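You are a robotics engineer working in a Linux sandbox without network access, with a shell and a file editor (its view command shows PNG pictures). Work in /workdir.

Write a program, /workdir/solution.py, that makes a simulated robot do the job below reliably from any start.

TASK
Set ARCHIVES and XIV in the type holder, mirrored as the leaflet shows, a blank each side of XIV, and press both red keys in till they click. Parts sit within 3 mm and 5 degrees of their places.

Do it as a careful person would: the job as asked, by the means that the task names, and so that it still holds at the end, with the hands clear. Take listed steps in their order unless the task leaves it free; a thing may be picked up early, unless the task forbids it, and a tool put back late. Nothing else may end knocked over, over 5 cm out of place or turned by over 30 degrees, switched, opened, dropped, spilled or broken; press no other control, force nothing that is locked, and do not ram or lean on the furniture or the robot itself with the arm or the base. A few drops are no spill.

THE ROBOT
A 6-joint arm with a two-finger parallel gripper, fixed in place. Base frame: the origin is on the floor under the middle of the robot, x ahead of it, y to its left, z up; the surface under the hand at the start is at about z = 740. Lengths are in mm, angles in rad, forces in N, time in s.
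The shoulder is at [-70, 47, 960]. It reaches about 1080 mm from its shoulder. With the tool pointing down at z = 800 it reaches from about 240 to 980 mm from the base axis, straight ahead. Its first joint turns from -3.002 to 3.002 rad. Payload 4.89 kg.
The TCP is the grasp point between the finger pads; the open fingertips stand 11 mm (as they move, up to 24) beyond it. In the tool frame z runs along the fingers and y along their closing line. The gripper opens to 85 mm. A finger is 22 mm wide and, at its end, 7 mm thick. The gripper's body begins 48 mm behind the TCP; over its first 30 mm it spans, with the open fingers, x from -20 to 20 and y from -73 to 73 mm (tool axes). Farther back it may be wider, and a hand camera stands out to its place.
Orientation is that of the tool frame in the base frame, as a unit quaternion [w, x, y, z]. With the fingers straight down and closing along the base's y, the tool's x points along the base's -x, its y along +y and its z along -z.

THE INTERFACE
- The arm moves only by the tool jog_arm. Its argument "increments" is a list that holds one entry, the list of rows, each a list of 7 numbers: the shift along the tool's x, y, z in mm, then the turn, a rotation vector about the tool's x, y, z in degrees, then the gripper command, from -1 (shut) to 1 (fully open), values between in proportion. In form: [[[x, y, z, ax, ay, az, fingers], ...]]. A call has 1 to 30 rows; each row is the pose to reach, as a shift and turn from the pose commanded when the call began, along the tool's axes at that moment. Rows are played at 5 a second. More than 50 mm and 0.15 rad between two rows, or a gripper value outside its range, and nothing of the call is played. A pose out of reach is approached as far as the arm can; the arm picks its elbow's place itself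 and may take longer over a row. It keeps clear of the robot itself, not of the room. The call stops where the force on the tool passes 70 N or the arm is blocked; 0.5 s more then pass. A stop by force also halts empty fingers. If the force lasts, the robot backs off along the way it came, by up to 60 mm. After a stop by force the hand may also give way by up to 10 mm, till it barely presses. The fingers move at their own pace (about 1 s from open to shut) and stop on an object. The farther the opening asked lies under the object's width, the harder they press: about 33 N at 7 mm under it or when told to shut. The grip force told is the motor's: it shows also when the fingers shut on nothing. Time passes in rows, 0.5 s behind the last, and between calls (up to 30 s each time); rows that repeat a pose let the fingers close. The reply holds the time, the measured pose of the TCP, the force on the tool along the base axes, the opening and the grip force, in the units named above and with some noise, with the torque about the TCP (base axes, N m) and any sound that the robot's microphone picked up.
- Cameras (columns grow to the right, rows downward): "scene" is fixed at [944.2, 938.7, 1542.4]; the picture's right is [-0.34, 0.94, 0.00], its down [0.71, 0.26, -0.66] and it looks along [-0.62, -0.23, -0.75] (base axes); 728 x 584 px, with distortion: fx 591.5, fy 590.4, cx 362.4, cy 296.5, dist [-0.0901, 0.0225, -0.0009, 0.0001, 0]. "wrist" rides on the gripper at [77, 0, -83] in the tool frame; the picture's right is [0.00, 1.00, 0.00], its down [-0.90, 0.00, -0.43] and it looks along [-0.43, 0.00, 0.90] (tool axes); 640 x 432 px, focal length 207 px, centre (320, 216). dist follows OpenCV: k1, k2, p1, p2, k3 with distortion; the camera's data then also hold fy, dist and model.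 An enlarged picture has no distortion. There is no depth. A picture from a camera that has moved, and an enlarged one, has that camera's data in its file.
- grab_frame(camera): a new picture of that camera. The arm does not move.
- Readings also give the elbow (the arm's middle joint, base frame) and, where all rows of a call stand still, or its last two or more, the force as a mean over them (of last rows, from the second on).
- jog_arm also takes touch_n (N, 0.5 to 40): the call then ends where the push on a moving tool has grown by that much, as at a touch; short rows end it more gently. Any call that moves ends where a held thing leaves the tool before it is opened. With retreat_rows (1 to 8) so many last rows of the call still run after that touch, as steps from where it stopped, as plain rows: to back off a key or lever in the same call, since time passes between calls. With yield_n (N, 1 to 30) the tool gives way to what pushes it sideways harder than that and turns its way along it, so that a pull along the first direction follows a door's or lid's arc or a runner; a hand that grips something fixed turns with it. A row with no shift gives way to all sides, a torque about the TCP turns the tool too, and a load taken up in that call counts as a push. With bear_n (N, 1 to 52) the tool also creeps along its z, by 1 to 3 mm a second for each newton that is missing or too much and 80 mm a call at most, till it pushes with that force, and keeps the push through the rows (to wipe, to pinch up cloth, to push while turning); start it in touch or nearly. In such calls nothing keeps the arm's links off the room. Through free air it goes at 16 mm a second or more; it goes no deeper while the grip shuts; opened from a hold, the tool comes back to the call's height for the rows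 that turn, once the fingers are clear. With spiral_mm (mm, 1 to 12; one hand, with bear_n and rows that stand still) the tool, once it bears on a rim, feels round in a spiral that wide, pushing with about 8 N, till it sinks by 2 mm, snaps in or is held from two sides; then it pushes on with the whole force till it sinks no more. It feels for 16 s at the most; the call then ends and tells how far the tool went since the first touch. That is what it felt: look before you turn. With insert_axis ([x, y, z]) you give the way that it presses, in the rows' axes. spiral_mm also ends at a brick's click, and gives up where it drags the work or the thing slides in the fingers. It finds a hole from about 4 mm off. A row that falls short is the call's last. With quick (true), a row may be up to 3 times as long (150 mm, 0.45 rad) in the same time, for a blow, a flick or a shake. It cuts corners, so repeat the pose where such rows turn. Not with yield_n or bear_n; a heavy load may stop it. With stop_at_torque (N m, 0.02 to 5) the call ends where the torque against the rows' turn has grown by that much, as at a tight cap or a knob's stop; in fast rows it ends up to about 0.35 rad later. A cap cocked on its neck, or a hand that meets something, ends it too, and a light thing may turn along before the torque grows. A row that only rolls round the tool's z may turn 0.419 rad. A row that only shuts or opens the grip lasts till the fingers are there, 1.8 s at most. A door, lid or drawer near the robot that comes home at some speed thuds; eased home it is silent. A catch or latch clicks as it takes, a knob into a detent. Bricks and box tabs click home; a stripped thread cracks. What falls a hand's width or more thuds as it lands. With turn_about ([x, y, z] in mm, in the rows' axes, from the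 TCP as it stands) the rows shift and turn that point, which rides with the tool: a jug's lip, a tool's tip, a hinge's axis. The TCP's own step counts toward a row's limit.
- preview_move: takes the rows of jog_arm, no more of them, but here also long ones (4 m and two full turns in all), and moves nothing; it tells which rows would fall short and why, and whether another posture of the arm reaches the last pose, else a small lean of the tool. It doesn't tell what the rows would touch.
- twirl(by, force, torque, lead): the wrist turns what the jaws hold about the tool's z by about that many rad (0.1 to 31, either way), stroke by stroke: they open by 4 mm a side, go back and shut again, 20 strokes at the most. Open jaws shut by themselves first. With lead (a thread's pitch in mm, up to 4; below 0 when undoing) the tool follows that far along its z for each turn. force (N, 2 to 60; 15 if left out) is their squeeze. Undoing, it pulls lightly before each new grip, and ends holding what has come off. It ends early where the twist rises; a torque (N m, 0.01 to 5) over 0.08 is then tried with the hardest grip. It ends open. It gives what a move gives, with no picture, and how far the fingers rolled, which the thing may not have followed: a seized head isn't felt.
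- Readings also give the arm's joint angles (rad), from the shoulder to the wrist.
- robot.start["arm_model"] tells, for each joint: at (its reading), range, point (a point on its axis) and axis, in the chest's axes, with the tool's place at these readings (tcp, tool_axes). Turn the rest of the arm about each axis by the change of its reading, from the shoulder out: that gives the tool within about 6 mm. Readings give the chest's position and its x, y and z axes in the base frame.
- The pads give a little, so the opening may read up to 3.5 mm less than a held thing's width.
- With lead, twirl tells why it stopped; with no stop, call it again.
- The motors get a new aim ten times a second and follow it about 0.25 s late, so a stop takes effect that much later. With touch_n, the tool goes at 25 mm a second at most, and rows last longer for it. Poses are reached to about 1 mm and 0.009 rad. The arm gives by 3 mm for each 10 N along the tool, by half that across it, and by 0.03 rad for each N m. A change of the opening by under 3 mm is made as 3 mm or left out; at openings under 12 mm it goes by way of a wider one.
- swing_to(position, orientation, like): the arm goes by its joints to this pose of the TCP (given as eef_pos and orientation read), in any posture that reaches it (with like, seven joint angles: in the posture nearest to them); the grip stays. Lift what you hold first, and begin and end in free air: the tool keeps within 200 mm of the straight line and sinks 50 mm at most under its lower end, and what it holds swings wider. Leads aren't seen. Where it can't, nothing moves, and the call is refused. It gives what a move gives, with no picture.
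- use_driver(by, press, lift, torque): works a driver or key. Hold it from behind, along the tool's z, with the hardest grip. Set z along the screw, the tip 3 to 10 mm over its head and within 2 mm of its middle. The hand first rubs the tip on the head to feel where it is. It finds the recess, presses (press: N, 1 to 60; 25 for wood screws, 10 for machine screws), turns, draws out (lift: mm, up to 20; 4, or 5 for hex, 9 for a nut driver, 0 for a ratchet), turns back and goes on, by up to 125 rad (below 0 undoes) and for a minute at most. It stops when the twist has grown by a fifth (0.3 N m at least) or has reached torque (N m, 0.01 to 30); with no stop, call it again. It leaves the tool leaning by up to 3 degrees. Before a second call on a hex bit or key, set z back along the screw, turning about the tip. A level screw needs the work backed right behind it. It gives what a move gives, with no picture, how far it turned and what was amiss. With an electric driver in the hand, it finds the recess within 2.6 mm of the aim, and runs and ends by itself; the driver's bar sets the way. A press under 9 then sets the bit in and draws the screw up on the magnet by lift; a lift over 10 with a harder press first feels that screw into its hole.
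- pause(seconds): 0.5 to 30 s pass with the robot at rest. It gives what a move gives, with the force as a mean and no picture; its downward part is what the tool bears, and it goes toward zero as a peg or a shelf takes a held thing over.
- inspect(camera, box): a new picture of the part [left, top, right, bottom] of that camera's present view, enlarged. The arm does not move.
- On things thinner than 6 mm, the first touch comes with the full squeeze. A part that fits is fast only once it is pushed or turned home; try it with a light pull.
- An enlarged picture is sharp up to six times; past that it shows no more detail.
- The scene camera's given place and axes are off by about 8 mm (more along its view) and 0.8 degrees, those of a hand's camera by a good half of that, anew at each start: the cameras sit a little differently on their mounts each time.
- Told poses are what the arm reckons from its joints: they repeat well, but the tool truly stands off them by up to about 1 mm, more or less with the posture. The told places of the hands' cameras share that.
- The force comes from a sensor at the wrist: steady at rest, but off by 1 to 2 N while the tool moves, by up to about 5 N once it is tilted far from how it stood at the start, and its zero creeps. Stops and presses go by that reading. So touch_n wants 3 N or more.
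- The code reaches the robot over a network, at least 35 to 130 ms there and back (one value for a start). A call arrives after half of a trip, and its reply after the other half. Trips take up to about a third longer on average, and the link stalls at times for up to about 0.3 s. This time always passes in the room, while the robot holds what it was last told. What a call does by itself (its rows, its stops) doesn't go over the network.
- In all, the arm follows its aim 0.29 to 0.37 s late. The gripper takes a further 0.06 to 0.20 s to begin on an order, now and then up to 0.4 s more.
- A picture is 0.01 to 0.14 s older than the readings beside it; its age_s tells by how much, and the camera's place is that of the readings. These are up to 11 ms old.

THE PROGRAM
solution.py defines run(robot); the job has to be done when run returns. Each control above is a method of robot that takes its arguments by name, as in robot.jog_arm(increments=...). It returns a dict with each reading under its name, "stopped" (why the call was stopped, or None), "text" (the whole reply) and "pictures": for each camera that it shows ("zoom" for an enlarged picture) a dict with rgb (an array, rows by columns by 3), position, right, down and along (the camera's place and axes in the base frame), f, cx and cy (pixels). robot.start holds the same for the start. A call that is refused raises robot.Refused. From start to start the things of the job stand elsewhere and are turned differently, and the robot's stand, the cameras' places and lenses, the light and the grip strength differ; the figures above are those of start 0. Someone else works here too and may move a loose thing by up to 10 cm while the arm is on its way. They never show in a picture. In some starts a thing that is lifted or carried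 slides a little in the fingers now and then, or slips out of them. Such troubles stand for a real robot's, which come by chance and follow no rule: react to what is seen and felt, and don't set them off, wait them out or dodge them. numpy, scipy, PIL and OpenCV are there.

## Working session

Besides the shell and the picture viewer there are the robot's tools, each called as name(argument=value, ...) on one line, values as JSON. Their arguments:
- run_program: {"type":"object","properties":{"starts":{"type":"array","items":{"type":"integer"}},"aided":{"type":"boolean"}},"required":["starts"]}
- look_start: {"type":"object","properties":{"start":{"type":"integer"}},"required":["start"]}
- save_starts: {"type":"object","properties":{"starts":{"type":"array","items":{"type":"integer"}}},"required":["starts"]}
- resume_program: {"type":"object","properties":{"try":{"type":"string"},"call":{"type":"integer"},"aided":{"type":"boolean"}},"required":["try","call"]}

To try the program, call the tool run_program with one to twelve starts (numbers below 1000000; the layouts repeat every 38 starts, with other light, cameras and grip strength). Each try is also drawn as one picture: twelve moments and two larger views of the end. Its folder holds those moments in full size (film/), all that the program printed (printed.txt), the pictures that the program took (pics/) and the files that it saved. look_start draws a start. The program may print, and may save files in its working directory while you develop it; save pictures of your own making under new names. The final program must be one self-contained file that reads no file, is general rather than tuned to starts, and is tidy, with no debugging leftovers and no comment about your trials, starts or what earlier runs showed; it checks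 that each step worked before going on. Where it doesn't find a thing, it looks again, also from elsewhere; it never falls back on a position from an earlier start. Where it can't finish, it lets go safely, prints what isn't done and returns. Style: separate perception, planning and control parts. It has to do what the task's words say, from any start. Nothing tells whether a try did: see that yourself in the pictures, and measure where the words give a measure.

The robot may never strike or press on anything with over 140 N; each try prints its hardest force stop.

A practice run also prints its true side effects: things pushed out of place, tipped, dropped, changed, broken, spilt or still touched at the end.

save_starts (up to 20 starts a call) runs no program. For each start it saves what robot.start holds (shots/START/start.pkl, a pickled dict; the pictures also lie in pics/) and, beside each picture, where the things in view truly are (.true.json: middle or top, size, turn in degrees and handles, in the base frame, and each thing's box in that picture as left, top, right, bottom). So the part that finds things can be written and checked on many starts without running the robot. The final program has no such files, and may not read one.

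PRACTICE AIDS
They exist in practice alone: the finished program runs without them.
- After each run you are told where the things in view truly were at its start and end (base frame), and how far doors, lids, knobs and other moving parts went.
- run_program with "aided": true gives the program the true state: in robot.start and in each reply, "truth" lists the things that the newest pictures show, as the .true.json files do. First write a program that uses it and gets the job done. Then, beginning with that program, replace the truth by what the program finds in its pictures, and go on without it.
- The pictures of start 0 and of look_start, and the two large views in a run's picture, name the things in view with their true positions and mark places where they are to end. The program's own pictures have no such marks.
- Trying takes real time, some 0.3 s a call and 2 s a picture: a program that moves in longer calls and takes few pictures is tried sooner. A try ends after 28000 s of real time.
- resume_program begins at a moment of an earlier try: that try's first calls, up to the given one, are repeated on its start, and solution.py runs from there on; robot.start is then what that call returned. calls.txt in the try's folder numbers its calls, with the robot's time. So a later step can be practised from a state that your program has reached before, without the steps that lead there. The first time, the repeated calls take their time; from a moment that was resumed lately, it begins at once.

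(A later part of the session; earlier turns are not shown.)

```bash
cd /workdir/dev; cat src/i_job.py
```

```text
# =================================================================================================
# The job
# =================================================================================================

MOST_STEPS_PER_SLOT, MOST_PRESS_FORCE = 20, 50.0


class Typesetter:
    """Brings the parts into the holder one by one, locks the lines, and checks each step."""

    def __init__(self, hand):
        self.hand, self.survey = hand, Survey(hand)
        self.bench = self.survey.bench
        self.locked = set()
        self.steps = Counter()
        self.leaflet_home = None

    def work(self):
        self.prepare()
        for _ in range(3):
            self.fill(TYPE_SLOTS)
            misplaced = self.survey.proofread(self.bench.seated)
            if not misplaced:
                break
            for slot in misplaced:
                self.bench.unseat(slot)
            self.survey.scan(self.bench.holder[:3, 3])
        for slot in KEY_SLOTS:
            self.fill([slot])
            self.lock(slot)
        for slot in self.survey.proofread(self.bench.seated):
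            del self.bench.seated[slot]

    def prepare(self):
        for last in (False, False, True):
            try:
                self.survey.find_bench()
                break
            except Trouble:
                if last:
                    raise
        for tray in self.bench.trays:
            self.survey.scan(tray[:3, 3])
        self.survey.search(self.bench.holder[:3, 3])

    def fill(self, slots):
        """Fill slots in their order; a line is given up at a slot that cannot be filled."""
        for line, index in slots:
            if index == 0 or (line, index - 1) in self.bench.seated:
                self.fill_slot((line, index))

    def fill_slot(self, slot):
        troubles, troubled = 0, False
        while slot not in self.bench.seated and self.steps[slot] < MOST_STEPS_PER_SLOT:
            self.steps[slot] += 1
            try:
                if troubled:
                    self.recover(widely=troubles % 3 == 0)
                self.advance(slot)
                troubled = False
            except Trouble as trouble:
                print(f"Setting the {kind_at(slot)}: {trouble}.")
                troubles, troubled = troubles + 1, True
        if troubled:
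            self.recover(widely=False)

    def advance(self, slot):
        """Make one transfer towards filling a slot, unless the right part is seen in it."""
        if self.adopt(slot):
            return
        transfer = plan_step(self.hand.arm, self.bench, slot)
        if transfer is None:
            self.steps[slot] += 3
            self.make_room(slot)
            return
        if not self.approach(transfer):
            return
        try:
            self.grip(transfer)
            if transfer.final:
                self.insert(transfer, slot)
            else:
                self.put_down(transfer)
        except Trouble:
            self.bench.failures.append(transfer)
            raise

    def adopt(self, slot):
        for part in self.bench.loose():
            if self.bench.in_place(part, slot):
                self.bench.seated[slot] = part
        return slot in self.bench.seated

    def make_room(self, slot):
        """Look again at the parts for a slot; if none can be gripped, move the leaflet aside."""
        arm, bench, place = self.hand.arm, self.bench, None
        self.survey.check_furniture()
        for part in bench.loose_for(slot):
            self.survey.scan(part.position, thorough=True)
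        if plan_step(arm, bench, slot):
            return
        if bench.leaflet is not None:
            home = bench.leaflet if self.leaflet_home is None else self.leaflet_home
            place = plan_leaflet_place(arm, bench, home, slot)
        if place is None:
            raise Trouble("none is found that can be gripped")
        self.leaflet_home = home
        self.move_leaflet(place)

    def move_leaflet(self, target):
        hand, bench = self.hand, self.bench
        pinch = plan_pinch(hand.arm, bench, target)
        hand.gap_asked = PINCH_GAP
        hand.travel(backed_off(bench.leaflet @ pinch), bench.obstacles(), hold=2)
        start = hand.tool
        hand.shift_by_edge(bench.leaflet @ pinch, target @ pinch)
        bench.leaflet = shifted(bench.leaflet, (hand.tool - start)[:3, 3] * (1, 1, 0))
        self.survey.check_furniture()

    def leaflet_is_away(self):
        home = self.leaflet_home
        return home is not None and bool(offset(self.bench.leaflet, home)[0] > 15)

    def put_leaflet_back(self):
        for _ in range(3):
            if self.leaflet_is_away():
                self.survey.check_furniture()
                self.move_leaflet(self.leaflet_home)

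    def recover(self, widely):
        """Empty the hand safely, and see anew what lies where the trouble was."""
        hand, survey = self.hand, self.survey
        where = hand.tool[:3, 3]
        if hand.held:
            hand.set_gap(0)
        if hand.held and hand.gap > SIZE["I"][0] / 2:
            if hand.tool[2, 3] < CRUISE_FLOOR + HOVER:
                hand.line(shifted(hand.tool, HOVER * UP), step=10)
            survey.find_holder_again()
            self.put_away()
        else:
            hand.let_go()
            survey.find_holder_again()
        if widely:
            survey.check_furniture()
        survey.scan(where)
        survey.search(where)

    def approach(self, transfer):
        """Bring the open fingers before a part; tells whether it lies as was planned for."""
        hand, bench, part = self.hand, self.bench, transfer.part
        planned = part.pose
        hand.gap_asked = transfer.width + APPROACH_PLAY
        hand.travel(backed_off(part.pose @ transfer.grasp), bench.obstacles(), hold=2)
        if not self.survey.confirm(part, [hand.view(cube_corners(part.position, 32))]):
            bench.parts.remove(part)
            raise Trouble("the part is not where it was")
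        distance, angle = offset(planned, part.pose)
        return distance < 3 and angle < 0.08

    def grip(self, transfer):
        hand, part = self.hand, transfer.part
        tool = part.pose @ transfer.grasp
        if abs(hand.gap - hand.gap_asked) > 1.5:
            hand.set_gap(hand.gap_asked)
        hand.line(backed_off(tool, 30))
        if hand.feel(tool) > 2.5:
            raise Trouble("the fingers met something")
        hand.set_gap(0)
        if not transfer.fits(hand.gap):
            raise Trouble("the fingers did not get the part")
        self.bench.parts.remove(part)
        # The pads turn the part square and draw it to their middle.
        transfer.grasp = transfer.grasp @ pose_of((inverse(tool) @ hand.tool)[:3, 3] * (1, 0, 1))
        hand.held = transfer
        if not hand.line(shifted(hand.tool, HOVER * UP), step=15):
            raise Trouble("the part did not come up")

    def sight_held_part(self, transfer):
        """Take the part's pose between the fingers anew; gives the view."""
        hand, kind = self.hand, transfer.part.kind
        expected = hand.tool @ inverse(transfer.grasp)
        view = hand.view(cube_corners(expected[:3, 3] - 10 * UP, 45))
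        found = find_in_hand(kind, expected, view, self.bench.blockers())
        if found is None or not transfer.fits(hand.gap):
            raise Trouble("the part is not in the hand as it was")
        transfer.grasp = inverse(found.pose) @ view.tool
        distance, angle = offset(expected, found.pose)
        if (distance > 2 or angle > 0.05) and not has_room(hand.arm, self.bench, transfer):
            raise Trouble("the part has slid too far in the fingers")
        return view

    def put_down(self, transfer):
        """Set the part on its work spot; where its pose in the hand is unsure, feel for the top."""
        hand, bench, part = self.hand, self.bench, transfer.part
        above = shifted(transfer.target @ transfer.grasp, HOVER * UP)
        hand.travel(above, bench.obstacles(), hold=2)
        if transfer.square:
            self.sight_held_part(transfer)
        down, doubt = transfer.target @ transfer.grasp, 2 if transfer.square else 8
        if not hand.line(shifted(down, 30 * UP)):
            raise Trouble("the arm was stopped on its way")
        hand.feel(shifted(down, -doubt * UP), step=4)
        if hand.tool[2, 3] - down[2, 3] > 2 * doubt:
            bench.clutter.append(Box(transfer.target, SIZE[part.kind] / 2))
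            raise Trouble("the part met something on its way down")
        part.pose = shifted(transfer.target, (hand.tool[:3, 3] - down[:3, 3]) * (1, 1, 0))
        bench.parts.append(part)
        hand.let_go()
        if not transfer.square:
            self.survey.scan(part.position)

    def put_away(self):
        """Put the held part down on a free spot, however it lies between the fingers."""
        hand, part = self.hand, self.hand.held.part
        part.pose = hand.tool @ inverse(hand.held.grasp)
        transfer = plan_aside(hand.arm, self.bench, part, hand.held.as_grasps())
        if transfer is None:
            raise Trouble("there is no spot to put the part down")
        hand.held = replace(transfer, square=False)
        self.put_down(hand.held)

    def insert(self, transfer, slot):
        """Lower the part into its channel a little short of its place, and slide it home."""
        hand, survey, bench, part = self.hand, self.survey, self.bench, transfer.part
        home = inverse(bench.holder) @ transfer.target
        entry = shifted(home, entry_shift(part.kind))
        proud = KEY_TRAVEL if part.kind == "key" else 0.0

        def tool_at(place, *shift):
            return bench.holder @ shifted(place, shift) @ transfer.grasp

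        def sight():
            if not survey.sight_holder(self.sight_held_part(transfer)):
                raise Trouble("the holder is not where it was")

        hand.travel(tool_at(entry, 0, 0, HOVER), bench.obstacles(), hold=2)
        sight()
        clicks = hand.clicks
        for aside in (0, 0, 0.7, -0.7, 1.4, -1.4):
            hand.line(tool_at(entry, 0, aside, CHANNEL_DEPTH + 6), step=5, hold=2, touch_n=5)
            sight()
            hand.line(tool_at(entry, 0, aside, CHANNEL_DEPTH + 2), step=2, hold=1, touch_n=6)
            hand.line(tool_at(entry, 0, aside, 0), step=3, hold=1, touch_n=6)
            if hand.tool[2, 3] - tool_at(entry, 0, 0, proud)[2, 3] < 2.5 or hand.clicks > clicks:
                break
        else:
            raise Trouble("the part does not go into the channel")
        if part.kind != "key":
            hand.line(tool_at(home, 0.5, 0, 0.3), step=1.5, hold=1)
        elif hand.clicks > clicks:
            self.locked.add(slot)
        hand.let_go()
        part.pose = shifted(bench.place_of(slot), (slot not in self.locked) * proud * UP)
        bench.parts.append(part)
        bench.seated[slot] = part
        view = hand.view(cube_corners(part.position, 45))
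        if not (survey.sight_holder(view) and survey.sight_seated(slot, view)):
            if survey.proofread([slot]):
                bench.unseat(slot)
                raise Trouble("the part is not seen in its place")

    def lock(self, slot):
        """Press a seated key with the shut fingers till it clicks."""
        hand, survey, bench = self.hand, self.survey, self.bench
        for attempt in range(3):
            if slot in self.locked or slot not in bench.seated:
                return
            try:
                if attempt:
                    survey.find_holder_again()
                hand.gap_asked = 0
                press = plan_press(hand.arm, hand.joints, bench, bench.seated[slot])
                hand.travel(shifted(press, HOVER * UP), bench.obstacles(), hold=4)
                press = inverse(bench.holder) @ press
                if not survey.sight_holder(survey.view_holder()):
                    raise Trouble("the holder is not where it was")
                press = bench.holder @ press
                hand.line(shifted(press, 15 * UP), hold=1)
                if not hand.press_down(press, KEY_TRAVEL + 2, MOST_PRESS_FORCE):
                    raise Trouble("it did not click")
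                self.locked.add(slot)
                bench.seated[slot].pose = bench.place_of(slot)
            except Trouble as trouble:
                print(f"Pressing a key: {trouble}.")

    def empty_hand(self):
        hand = self.hand
        if hand.held:
            try:
                self.put_away()
            except Trouble:
                hand.feel(shifted(hand.tool, (TABLE_Z - hand.tool[2, 3]) * UP))
        hand.let_go()

    def stand_clear(self):
        if self.bench.holder is not None:
            self.survey.look(self.bench.holder[:3, 3], SCAN_DISTANCE)

    def left_undone(self):
        return ([f"{kind_at(slot)} in line {slot[0] + 1}" for slot in TYPE_SLOTS + KEY_SLOTS
                 if slot not in self.bench.seated]
                + [f"click of key {slot[0] + 1}" for slot in KEY_SLOTS if slot not in self.locked]
                + ["putting the leaflet back"] * self.leaflet_is_away())


def run(robot):
    setter = Typesetter(Hand(robot))
    for stage in (setter.work, setter.empty_hand, setter.put_leaflet_back, setter.stand_clear):
        try:
            stage()
        except Exception as error:  # Whatever ends the work, the hand is still emptied and lifted.
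            print(f"Stopped: {error}.")
    undone = setter.left_undone()
    print(f"Not done: {', '.join(undone)}." if undone else "Both lines are set and locked.")
```

```bash
cd /workdir/dev; cat src/f_grasp.py src/g_control.py
```

```text
# =================================================================================================
# Planning: grasps and regrasps
# =================================================================================================

APPROACH_PLAY = 7.0
HOVER = 42.0
SLIDE_IN = 3.0
REGRASP_COST, SKEW_COST, TILT_COST, FAILURE_COST = 5.0, 3.0, 2.5, 1.0
MOST_LEAN_CAMERA_UP, MOST_LEAN_CAMERA_DOWN, MOST_LEAN_TO_SET = np.radians([56, 36, 46])
TILT_IN_CHANNEL = np.radians(2.5)
POINTING_DOWN = rotation_by([np.pi, 0, 0])


@dataclass
class Grasps:
    """Tool poses in a part's frame, with the width gripped and a cost for a poor hold."""
    tools: np.ndarray
    widths: np.ndarray
    costs: np.ndarray
    square: bool = True

    def some(self, index):
        return Grasps(self.tools[index], self.widths[index], self.costs[index], self.square)


def leaning_tool(yaw, lean):
    """The rotation of a tool that points down but for a lean, which lifts the camera's side."""
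    return rotation_by(yaw * UP) @ POINTING_DOWN @ rotation_by([0, lean, 0])


def body_cells(kind, step):
    """Points that fill a part's body."""
    axes = [np.arange(step / 2 - half, half, step) for half in SIZE[kind] / 2]
    cells = np.stack(np.meshgrid(*axes), axis=-1).reshape(-1, 3)
    return cells[spatial.Delaunay(body_corners(kind)).find_simplex(cells) >= 0]


@lru_cache(None)
def square_grasps(kind):
    """Grasps across each axis of a part, from all round, at the depths that its supports allow."""
    half, cells = SIZE[kind] / 2, body_cells(kind, 1.0)
    leans = [0, 10, 20, 28, 35, 45, 55, 62, 70, 80]
    rows = []
    for axis, angle in itertools.product(range(3), np.add.outer([0, 90, 180, 270], leans).ravel()):
        if axis == 2 and kind in GLYPHS:
            continue
        y, width = np.eye(3)[axis], SIZE[kind][axis]
        z = rotation_by(np.radians(angle) * y) @ np.roll(y, 1)
        x = np.cross(y, z)
        face = cells[cells[:, axis] > half[axis] - 1.5]
        across, along = face @ x, face @ z
        stops = [(i, spare) for i in range(3) if abs(z[i]) > 0.5 for spare in (2.5, 7.0)]
        stops += [(2, CHANNEL_DEPTH + 2)] if z[2] < -0.5 else []
        sides = np.outer((-1, 1), (1.5, 3, 5, 7, 9, 11, 13, 15)).ravel()
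        for (i, spare), side in itertools.product(stops, (0, *sides)):
            lean = x[i] * np.sign(z[i])
            depth = (half[i] - spare - side * lean - PAD_WIDTH / 2 * abs(lean)) / abs(z[i])
            under = (abs(across - side) < PAD_WIDTH / 2) & (along < depth)
            under &= along > depth - PAD_LENGTH
            if under.sum() < 45 or along.min() < depth - PAD_LENGTH - 12:
                continue
            cost = 150 / under.sum() + (abs(across[under].mean()) + abs(side)) / 12
            position = side * x + (depth - fingertip_z(width)) * z
            rows += [(pose_of(position, np.column_stack([way * x, way * y, z])), width, cost)
                     for way in (-1, 1)]
    return Grasps(*map(np.array, zip(*rows)))


def skew_grasps(part):
    """Grasps that meet a part askew; they serve to fetch it from where no square one has room."""
    cells, size = body_cells(part.kind, 2.5), SIZE[part.kind]
    rows = []
    for yaw, lean, skew in itertools.product(np.radians(np.arange(0, 360, 6)),
                                             np.radians(np.arange(-30, 55, 7)),
                                             np.radians([-14, -7, 0, 7, 14])):
        rotation = leaning_tool(yaw, lean) @ rotation_by([skew, 0, 0])
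        local = part.pose[:3, :3].T @ rotation
        miss, width = np.arccos(min(abs(local[:, 1]).max(), 1)), np.ceil(abs(local[:, 1]) @ size)
        if miss > np.radians(28):
            continue
        x, y, z = (cells @ local).T
        drop = abs(rotation[2, :2]) @ (PAD_WIDTH / 2, (width + APPROACH_PLAY) / 2 + PAD_THICKNESS)
        for spare, side in itertools.product((2, 6, 9, 12, 16), (-11, -6, 0, 6, 11)):
            depth = half_height(part.kind, part.pose) - spare - drop + side * rotation[2, 0]
            depth /= -rotation[2, 2]
            under = (abs(x - side) < PAD_WIDTH / 2) & (z < depth)
            hold = min(under[y < y.min() / 2].mean(), under[y > y.max() / 2].mean())
            if hold > 0.12:
                rows.append((pose_of(local @ (side, 0, depth - fingertip_z(width)), local), width,
                             SKEW_COST + 0.6 / hold + 4 * miss))
    return Grasps(*map(np.array, zip(*rows)), square=False)


def wary(grasps, kind, bench):
    """The grasps, made dearer for each time that one from the same direction has failed."""
    alike = [np.einsum("nij,ij->n", grasps.tools[:, :3, :3], failure.grasp[:3, :3]) > 2.9
             for failure in bench.failures if failure.part.kind == kind]
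    return replace(grasps, costs=grasps.costs + FAILURE_COST * sum(alike))


def backed_off(tools, distance=HOVER):
    return tools @ pose_of((0, 0, -distance))


def posture_costs(arm, tools, boxes):
    """The cost of working at each tool pose and of coming to it; infinite without room."""
    stages = [arm.joints(stage) for stage in (tools, backed_off(tools), shifted(tools, HOVER * UP))]
    index = np.flatnonzero(np.all([usable for _, usable in stages], axis=0))
    costs = np.full(len(tools), np.inf)
    if len(index):
        room = np.min([arm.room(joints[index], boxes) for joints, _ in stages], axis=0)
        stretch = np.maximum(0.6 - stages[0][0][index, 2], 0)
        tight = 8 * (1 - room / AMPLE_ROOM) ** 2 + 3 * np.maximum(MARGIN - room, 0)
        costs[index] = np.where(room > -MARGIN, tight + 3 * stretch, np.inf)
    return costs


def grasp_costs(arm, grasps, pose, boxes, setting=False):
    """The cost of each grasp with the part at a pose; infinite where the grasp is not possible."""
    tools = pose @ grasps.tools
    lean = np.arctan2(tools[:, 2, 0], -tools[:, 2, 2])
    possible = (abs(tools[:, 2, 1]) < 0.3) & (lean > -MOST_LEAN_CAMERA_DOWN)
    possible &= lean < (MOST_LEAN_TO_SET if setting else MOST_LEAN_CAMERA_UP)
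    possible[possible] = arm.joints(tools[possible])[1]
    fingers = np.zeros(len(tools))
    for width in np.unique(grasps.widths[possible]):
        same = possible & (grasps.widths == width)
        spheres = finger_spheres(width, width + APPROACH_PLAY)
        fingers[same] = clearance(*placed(tools[same], spheres), boxes, enough=2.0)
    costs = (np.where(lean > 0, 6, 20) if setting else 2) * lean ** 2 + (2 - fingers) / 2
    costs[fingers <= 0] = np.inf
    costs[fingers > 0] += posture_costs(arm, tools[fingers > 0], boxes)
    return costs


def work_spots(arm, bench, part, count=6):
    """Roomy places among the trays and the holder where a part can be put down and taken anew."""
    corners = np.concatenate([box.corners() for tray in bench.trays for box in tray_boxes(tray)]
                             + [box.corners() for box in holder_boxes(bench.holder)])
    cells = (grid(500, 500, 15) + (*bench.holder[:2, 3], TABLE_Z + 8)).reshape(-1, 3)
    cells = cells[spatial.Delaunay(corners[:, :2]).find_simplex(cells[:, :2]) >= 0]
    things = bench.tall_boxes() + bench.part_boxes(part) + holder_boxes(bench.holder)
    room = np.min([box.distance(cells) for box in things], axis=0)
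    for rim in (box for tray in bench.trays for box in tray_boxes(tray)[1:]):
        room[rim.distance(cells) < SIZE[part.kind].max() / 2 + 16] = 0
    merit = np.minimum(room, 90) - 0.4 * np.maximum(np.hypot(*(cells - arm.base)[:, :2].T) - 780, 0)
    merit[room < SIZE[part.kind].max() / 2 + 20] = -np.inf
    spots = []
    while len(spots) < count and np.isfinite(merit.max()):
        spots.append(cells[merit.argmax()])
        merit[np.linalg.norm(cells - spots[-1], axis=1) < 60] = -np.inf
    return spots


@dataclass
class Transfer:
    """One pick and put: the tool in the part's frame, the width gripped, and the part's target."""
    part: Part
    grasp: np.ndarray
    width: float
    target: np.ndarray
    cost: float
    final: bool
    square: bool

    def as_grasps(self):
        return Grasps(self.grasp[None], np.array([self.width]), np.zeros(1), self.square)

    def fits(self, gap):
        """Whether the fingers' gap is that of this grip; the pads may turn a skew part."""
        narrowest = self.width if self.square else SIZE[self.part.kind].min()
        return narrowest - 3 < gap < self.width + 2


def has_room(arm, bench, transfer):
    """Whether the hand, holding the part as it does, can still bring it to its target."""
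    boxes = [box.grown(-1) for box in bench.obstacles()]
    return np.isfinite(grasp_costs(arm, transfer.as_grasps(), transfer.target, boxes)[0])


def resting_places(arm, bench, part, faces):
    """Poses of a part at the work spots, lying on each of some faces and turned all round."""
    return [resting_pose(part.kind, rotation_by(yaw * UP) @ resting_rotations()[face], spot,
                         bench.floor_at(spot))
            for spot in work_spots(arm, bench, part) for face in faces
            for yaw in np.radians(np.arange(0, 360, 30))]


def entry_shift(kind):
    """A part is lowered short of its place and then slid home; a key has its tapered nose."""
    return np.array([0.0 if kind == "key" else -SLIDE_IN, 0, 0])


def final_poses(arm, grasps, kind, place, boxes):
    """Poses in which a part may be let go in its place, and the cost of each grasp at each.

    The channel's play allows a little tilt, which helps at the end of the arm's reach.
    """
    poses, table = [], []
    for turn in (0, np.pi) if kind in SAME_BOTH_WAYS else (0,):
        for tilt, lift in ((0, 0.0), (-1, 1.0), (1, 1.0), (-2, 3.0), (2, 3.0)):
            rotation = rotation_by([tilt * TILT_IN_CHANNEL, 0, 0]) @ rotation_by(turn * UP)
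            home, entry = (place @ pose_of(shift + lift * UP, rotation)
                           for shift in (0, entry_shift(kind)))
            poses.append(home)
            table.append(np.maximum(*(grasp_costs(arm, grasps, pose, boxes, setting=True)
                                      for pose in (home, entry))) + TILT_COST * tilt ** 2)
    return poses, table


def cheapest(part, grasps, targets, totals, goals=0):
    """The transfer with the least total in a table of targets by grasps; goals come first."""
    target, grasp = np.unravel_index(totals.argmin(), totals.shape)
    return Transfer(part, grasps.tools[grasp], grasps.widths[grasp], targets[target],
                    totals.min(), target < goals, grasps.square)


def grasps_from_here(arm, bench, part):
    """The square grasps, and if all are poor the best skew ones, costed for the part as it lies."""
    def costed(grasps):
        costs = grasp_costs(arm, grasps, part.pose, bench.obstacles(without=part))
        return wary(replace(grasps, costs=grasps.costs + costs), part.kind, bench)

    square = costed(square_grasps(part.kind))
    if square.costs.min() < SKEW_COST + 4:
        return [square]
    skew = costed(skew_grasps(part))
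    return [square, skew.some(np.argsort(skew.costs)[:40])]


def plan_transfer(arm, bench, part, place):
    """The first transfer of the cheapest way to bring a part to its place, or None.

    Where no one grasp suits both ends, the way leads over work spots, where the part is regrasped.
    """
    grasps, boxes = wary(square_grasps(part.kind), part.kind, bench), bench.obstacles(without=part)
    here, *skews = choices = grasps_from_here(arm, bench, part)
    targets, table = final_poses(arm, grasps, part.kind, place, boxes)
    goals = len(targets)
    floor_cost = min(choice.costs.min() for choice in choices) + np.min(table)
    if np.isinf(floor_cost):
        return None
    # Work spots are tried with the part upright or as it lies; only then on its other faces.
    first = {0, face_down(part.pose)}
    for faces, good_enough in (((), floor_cost + REGRASP_COST + 1), (first, np.inf),
                               (set(range(6)) - first, np.inf)):
        for target in resting_places(arm, bench, part, sorted(faces)) if faces else ():
            targets.append(target)
            table.append(grasp_costs(arm, grasps, target, boxes))
        costs = np.array(table)
        to_go = np.r_[np.zeros(goals), np.full(len(targets) - goals, np.inf)]
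        for _ in range(3):
            onward = (costs + to_go[:, None]).min(axis=0)
            to_go[goals:] = (costs[goals:] + grasps.costs + onward).min(axis=1) + REGRASP_COST
        plans = [cheapest(part, here, targets, here.costs + costs + to_go[:, None], goals)]
        for skew in skews if len(targets) > goals else ():
            there = [grasp_costs(arm, skew, target, boxes) for target in targets[goals:]]
            plans.append(cheapest(part, skew, targets[goals:],
                                  skew.costs + there + to_go[goals:, None]))
        best = min(plans, key=lambda plan: plan.cost)
        if best.cost < good_enough:
            return best
    return None


def plan_aside(arm, bench, part, held=None):
    """The cheapest transfer of a part to any work spot, or None; `held` is a grasp already made."""
    boxes = bench.obstacles(without=part)
    choices = [held] if held else grasps_from_here(arm, bench, part)
    for faces in ([face_down(part.pose)], range(6)):
        targets = resting_places(arm, bench, part, faces)
        plans = [cheapest(part, grasps, targets, grasps.costs + [
            grasp_costs(arm, grasps, target, boxes) for target in targets])
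            for grasps in choices if targets]
        plans = [plan for plan in plans if np.isfinite(plan.cost)]
        if plans:
            return min(plans, key=lambda plan: plan.cost)
    return None


def plan_step(arm, bench, slot):
    """The next transfer towards filling a slot, or None.

    Parts that have landed on the holder go first; a part that is hemmed in gets room made for it.
    """
    def best(plans):
        return min(filter(None, plans), key=lambda plan: plan.cost, default=None)

    def to_slot(parts):
        return best(plan_transfer(arm, bench, part, bench.place_of(slot))
                    for part in parts if part.kind == kind_at(slot))

    def aside(parts):
        return next(filter(None, (plan_aside(arm, bench, part) for part in parts)), None)

    loose = [part for part in bench.loose() if part.kind in WANTED]
    strays = [part for part in loose if bench.over_holder(part.position, 8)]
    neighbours = [other for part in bench.loose_for(slot) for other in loose
                  if other is not part and part.box().distance(other.position) < 35]
    return ((to_slot(strays) if len(strays) == 1 else None) or aside(strays)
            or to_slot(loose) or aside(neighbours))


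# =================================================================================================
# Planning: moving the leaflet aside, and pressing the keys
# =================================================================================================

PINCH_GAP, PINCH_DEPTH = 26.0, 20.0


def fingertips_on(point, yaw, lean):
    """The tool pose in which the lowest edge of the shut fingers lies at a point."""
    rotation = leaning_tool(yaw, lean)
    edge = (-np.sign(rotation[2, 0].round(3)) * PAD_WIDTH / 2, 0, fingertip_z(0))
    return pose_of(point - rotation @ edge, rotation)


def leaflet_can_go(bench, target):
    """Whether nothing stands on the leaflet's straight way to a pose."""
    foot = grid(LEAFLET_SIZE[0] / 2, LEAFLET_FOOT / 2, 5) + (0, LEAFLET_FOOT / 2, 5)
    way = np.linspace(apply(bench.leaflet, foot), apply(target, foot), 8)
    return all(box.distance(way).min() >= min(box.distance(way[0]).min(), 5)
               for box in replace(bench, leaflet=None).obstacles())


def plan_leaflet_place(arm, bench, home, slot):
    """A pose for the leaflet that lets the arm bring a part to a slot, or None.

    At its home the leaflet stands by the table's edge, so it only goes sideways and forward.
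    """
    places = [home @ pose_of((aside, -forward, 0))
              for aside in (0, 50, -50, 100, -100, 160, -160) for forward in range(0, 61, 10)]
    places = [place for place in places if leaflet_can_go(bench, place)]
    options = []
    for part in bench.loose_for(slot):
        for grasps in (square_grasps(part.kind), skew_grasps(part)):
            for place in places:
                boxes = replace(bench, leaflet=place).obstacles(without=part)
                cost = (grasps.costs + grasp_costs(arm, grasps, part.pose, boxes)).min()
                options.append((cost + offset(place, home)[0] / 100, part, place))
    for cost, part, place in sorted(options, key=lambda option: option[0])[:5]:
        if np.isfinite(cost) and plan_transfer(arm, replace(bench, leaflet=place), part,
                                               bench.place_of(slot)):
            return place
    return None


def plan_pinch(arm, bench, target):
    """The tool pose, in the leaflet's frame, for carrying it to a target by its top edge."""
    edge = sheet_pose(np.eye(4)) @ pose_of((0, LEAFLET_SIZE[1] + 6 - PINCH_DEPTH, -2),
                                           rotation_by([-np.pi / 2, 0, 0]))
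    leans = np.radians([0, 15, -15, 30, -30])
    pinches = np.array([edge @ fingertips_on(np.zeros(3), yaw, lean)
                        for yaw in (0, np.pi) for lean in leans])
    costs = np.resize(4 * abs(leans), len(pinches))
    for place in (bench.leaflet, target):
        costs += posture_costs(arm, place @ pinches, replace(bench, leaflet=place).obstacles())
    if np.isinf(costs.min()):
        raise Trouble("the leaflet is out of reach")
    return pinches[costs.argmin()]


def plan_press(arm, start, bench, key):
    """The tool pose in which the shut fingers rest with their lowest edge on a key's top."""
    top = apply(key.pose, SIZE["key"][2] / 2 * UP)
    leans = np.radians([0, 8, -8, 16, -16, 24, -24, 32, -32])
    tools = np.array([fingertips_on(top, yaw, lean)
                      for yaw in np.radians(np.arange(0, 360, 15)) for lean in leans])
    costs = np.resize(6 * abs(leans), len(tools)) + posture_costs(arm, tools, bench.obstacles())
    costs += 0.1 * abs(arm.joints(tools)[0] - start).max(axis=1)
    if np.isinf(costs.min()):
        raise Trouble("the key is out of reach")
    return tools[costs.argmin()]


# =================================================================================================
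# Control: the hand
# =================================================================================================

ROWS_PER_CALL = 22
PAD_OVERLAP = 2.6  # The pads cover the edges of what they hold, so these are not relied on.


class Hand:
    """Moves the arm and the fingers, listens, and takes the pictures."""

    def __init__(self, robot):
        self.robot, self.reading = robot, robot.start
        self.arm = Kinematics(np.add(robot.start["chest position"],
                                     robot.start["arm_model"]["point"][0]))
        self.told_mount = pose_of(CAMERA_PLACE, rotation_by([0, -CAMERA_PITCH, 0])
                                  @ rotation_by(np.pi / 2 * UP))
        self.mount = self.told_mount
        self.frame = View(robot.start["pictures"]["wrist"])
        self.gap_asked = FULL_GAP
        self.held = None
        self.clicks = 0

    @property
    def tool(self):
        turn = Rotation.from_quat(np.roll(self.reading["orientation"], -1))
        return pose_of(self.reading["eef_pos"], turn.as_matrix())

    @property
    def joints(self):
        return np.delete(self.reading["joint angles"], 2)

    @property
    def gap(self):
        return self.reading["finger_gap"]

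    @property
    def upward_force(self):
        return self.reading["force"][2]

    def held_boxes(self, tool):
        """The box of the part between the fingers, if there is one, with the tool at a pose."""
        if self.held is None:
            return []
        return [Box(tool @ inverse(self.held.grasp), SIZE[self.held.part.kind] / 2 + 1)]

    def play(self, poses, hold=0, **guards):
        """Go through poses that lie a row apart; tells whether nothing stopped the arm."""
        for first in range(0, len(poses), ROWS_PER_CALL):
            steps = inverse(self.tool) @ np.array(poses[first:first + ROWS_PER_CALL])
            turns = Rotation.from_matrix(steps[:, :3, :3]).as_rotvec(degrees=True)
            rows = [[*row, 2 * self.gap_asked / FULL_GAP - 1]
                    for row in np.hstack([steps[:, :3, 3], turns]).tolist()]
            rows += rows[-1:] * hold if first + ROWS_PER_CALL >= len(poses) else []
            try:
                self.reading = self.robot.jog_arm(increments=[rows], **guards)
            except self.robot.Refused as refusal:
                raise Trouble(f"a move was refused: {refusal}") from refusal
            self.clicks += bool(re.search("heard:.*(snap|click)", self.reading["text"]))
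            if self.reading["stopped"]:
                return False
        return True

    def line(self, pose, step=ROW_SHIFT, hold=0, **guards):
        """Go straight to a pose, `step` mm a row; tells whether nothing stopped the arm."""
        start = self.tool
        turn = Rotation.from_matrix(pose[:3, :3] @ start[:3, :3].T).as_rotvec()
        twist = np.r_[pose[:3, 3] - start[:3, 3], turn]
        count = int(max(np.linalg.norm(twist[:3]) / step, np.linalg.norm(turn) / ROW_TURN)) + 1
        return self.play([nudged(start, twist * (i + 1) / count) for i in range(count)],
                         hold, **guards)

    def feel(self, pose, step=5, force=4):
        """Go straight to a pose as far as nothing is met; gives the distance that is left."""
        for _ in range(2):  # The force is noisy while the tool moves, so a touch is tried twice.
            self.line(pose, step, hold=1, touch_n=force)
            left = offset(self.tool, pose)[0]
            if left < 2.5:
                break
        return left

    def travel(self, pose, boxes, hold=1):
        """Go to a pose through free air."""
        riders = finger_spheres(*sorted((self.gap, self.gap if self.held else self.gap_asked)))
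        for box in self.held_boxes(np.eye(4)):
            riders = np.vstack([riders, np.column_stack([box.corners(), np.zeros(8)])])
        arrived = self.play(plan_way(self.arm, self.joints, pose, boxes, riders), hold)
        if arrived and offset(self.tool, pose)[0] > 3:
            arrived = offset(self.tool, pose)[0] < 40 and self.line(pose, hold=hold)
        if not arrived or offset(self.tool, pose)[0] > 8:
            raise Trouble("the arm was stopped on its way")

    def set_gap(self, gap):
        self.gap_asked = float(np.clip(gap, 0, FULL_GAP))
        self.play([self.tool])

    def let_go(self):
        """Open shut fingers a little and, if they are down among the parts, draw them back."""
        self.held = None
        if self.gap_asked < self.gap - 1:
            self.set_gap(self.gap + APPROACH_PLAY)
        if apply(self.tool, (0, 0, fingertip_z(self.gap)))[2] < CRUISE_FLOOR:
            self.line(backed_off(self.tool), step=15, hold=1)

    def shift_by_edge(self, pinch, end):
        """Pinch the edge of a light thing, carry it just off the table to a pose, and let it go."""
        if self.feel(pinch) < 2.5:
            self.set_gap(0)
            self.line(shifted(self.tool, 4 * UP), step=2)
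            self.line(shifted(end, 4 * UP), step=5, hold=1, touch_n=12)
            self.line(shifted(self.tool, -4 * UP), step=2, hold=1, touch_n=5)
            self.set_gap(PINCH_GAP)
        self.line(backed_off(self.tool), step=10, hold=1)

    def press_down(self, touch, most_travel, most_force):
        """Press on what the fingers meet at a pose till it clicks; tells whether it did."""
        clicks = self.clicks
        self.feel(shifted(touch, -3 * UP), step=3)
        zero, depth, step = self.upward_force, 0, 3
        while (self.clicks == clicks and self.upward_force - zero < most_force
               and touch[2, 3] - self.tool[2, 3] < most_travel and depth < 60):
            # The arm gives under the load, so each step adds to the force rather than the depth.
            self.line(shifted(self.tool, -step * UP), step=1.2, hold=2)
            depth += step
        self.line(shifted(self.tool, (depth + HOVER) * UP), step=10, hold=1)
        return self.clicks > clicks

    def scene_view(self):
        return View(self.robot.grab_frame(camera="scene")["pictures"]["scene"])

    def view(self, points=None):
        """A picture from the hand's camera, enlarged to what holds the points."""
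        if points is None:
            picture = self.robot.grab_frame(camera="wrist")["pictures"]["wrist"]
        else:
            self.frame.camera, size = self.tool @ self.mount, self.frame.size
            pixels = np.clip(self.frame.project(points), 0, size)
            low, high = pixels.min(axis=0), pixels.max(axis=0)
            extent = size * max(((high - low) / size).max(), 1 / 6)
            corner = np.clip((low + high - extent) / 2, 0, size - extent)
            box = np.round(np.r_[corner, corner + extent]).astype(int).tolist()
            picture = self.robot.inspect(camera="wrist", box=box)["pictures"]["zoom"]
        view = View(picture)
        view.tool = pose_of(self.tool[:3, 3], (view.camera @ inverse(self.told_mount))[:3, :3])
        view.camera = view.tool @ self.mount
        view.hand = hand_boxes(view.tool, self.gap - (PAD_OVERLAP if self.held else 0))
        return view
```

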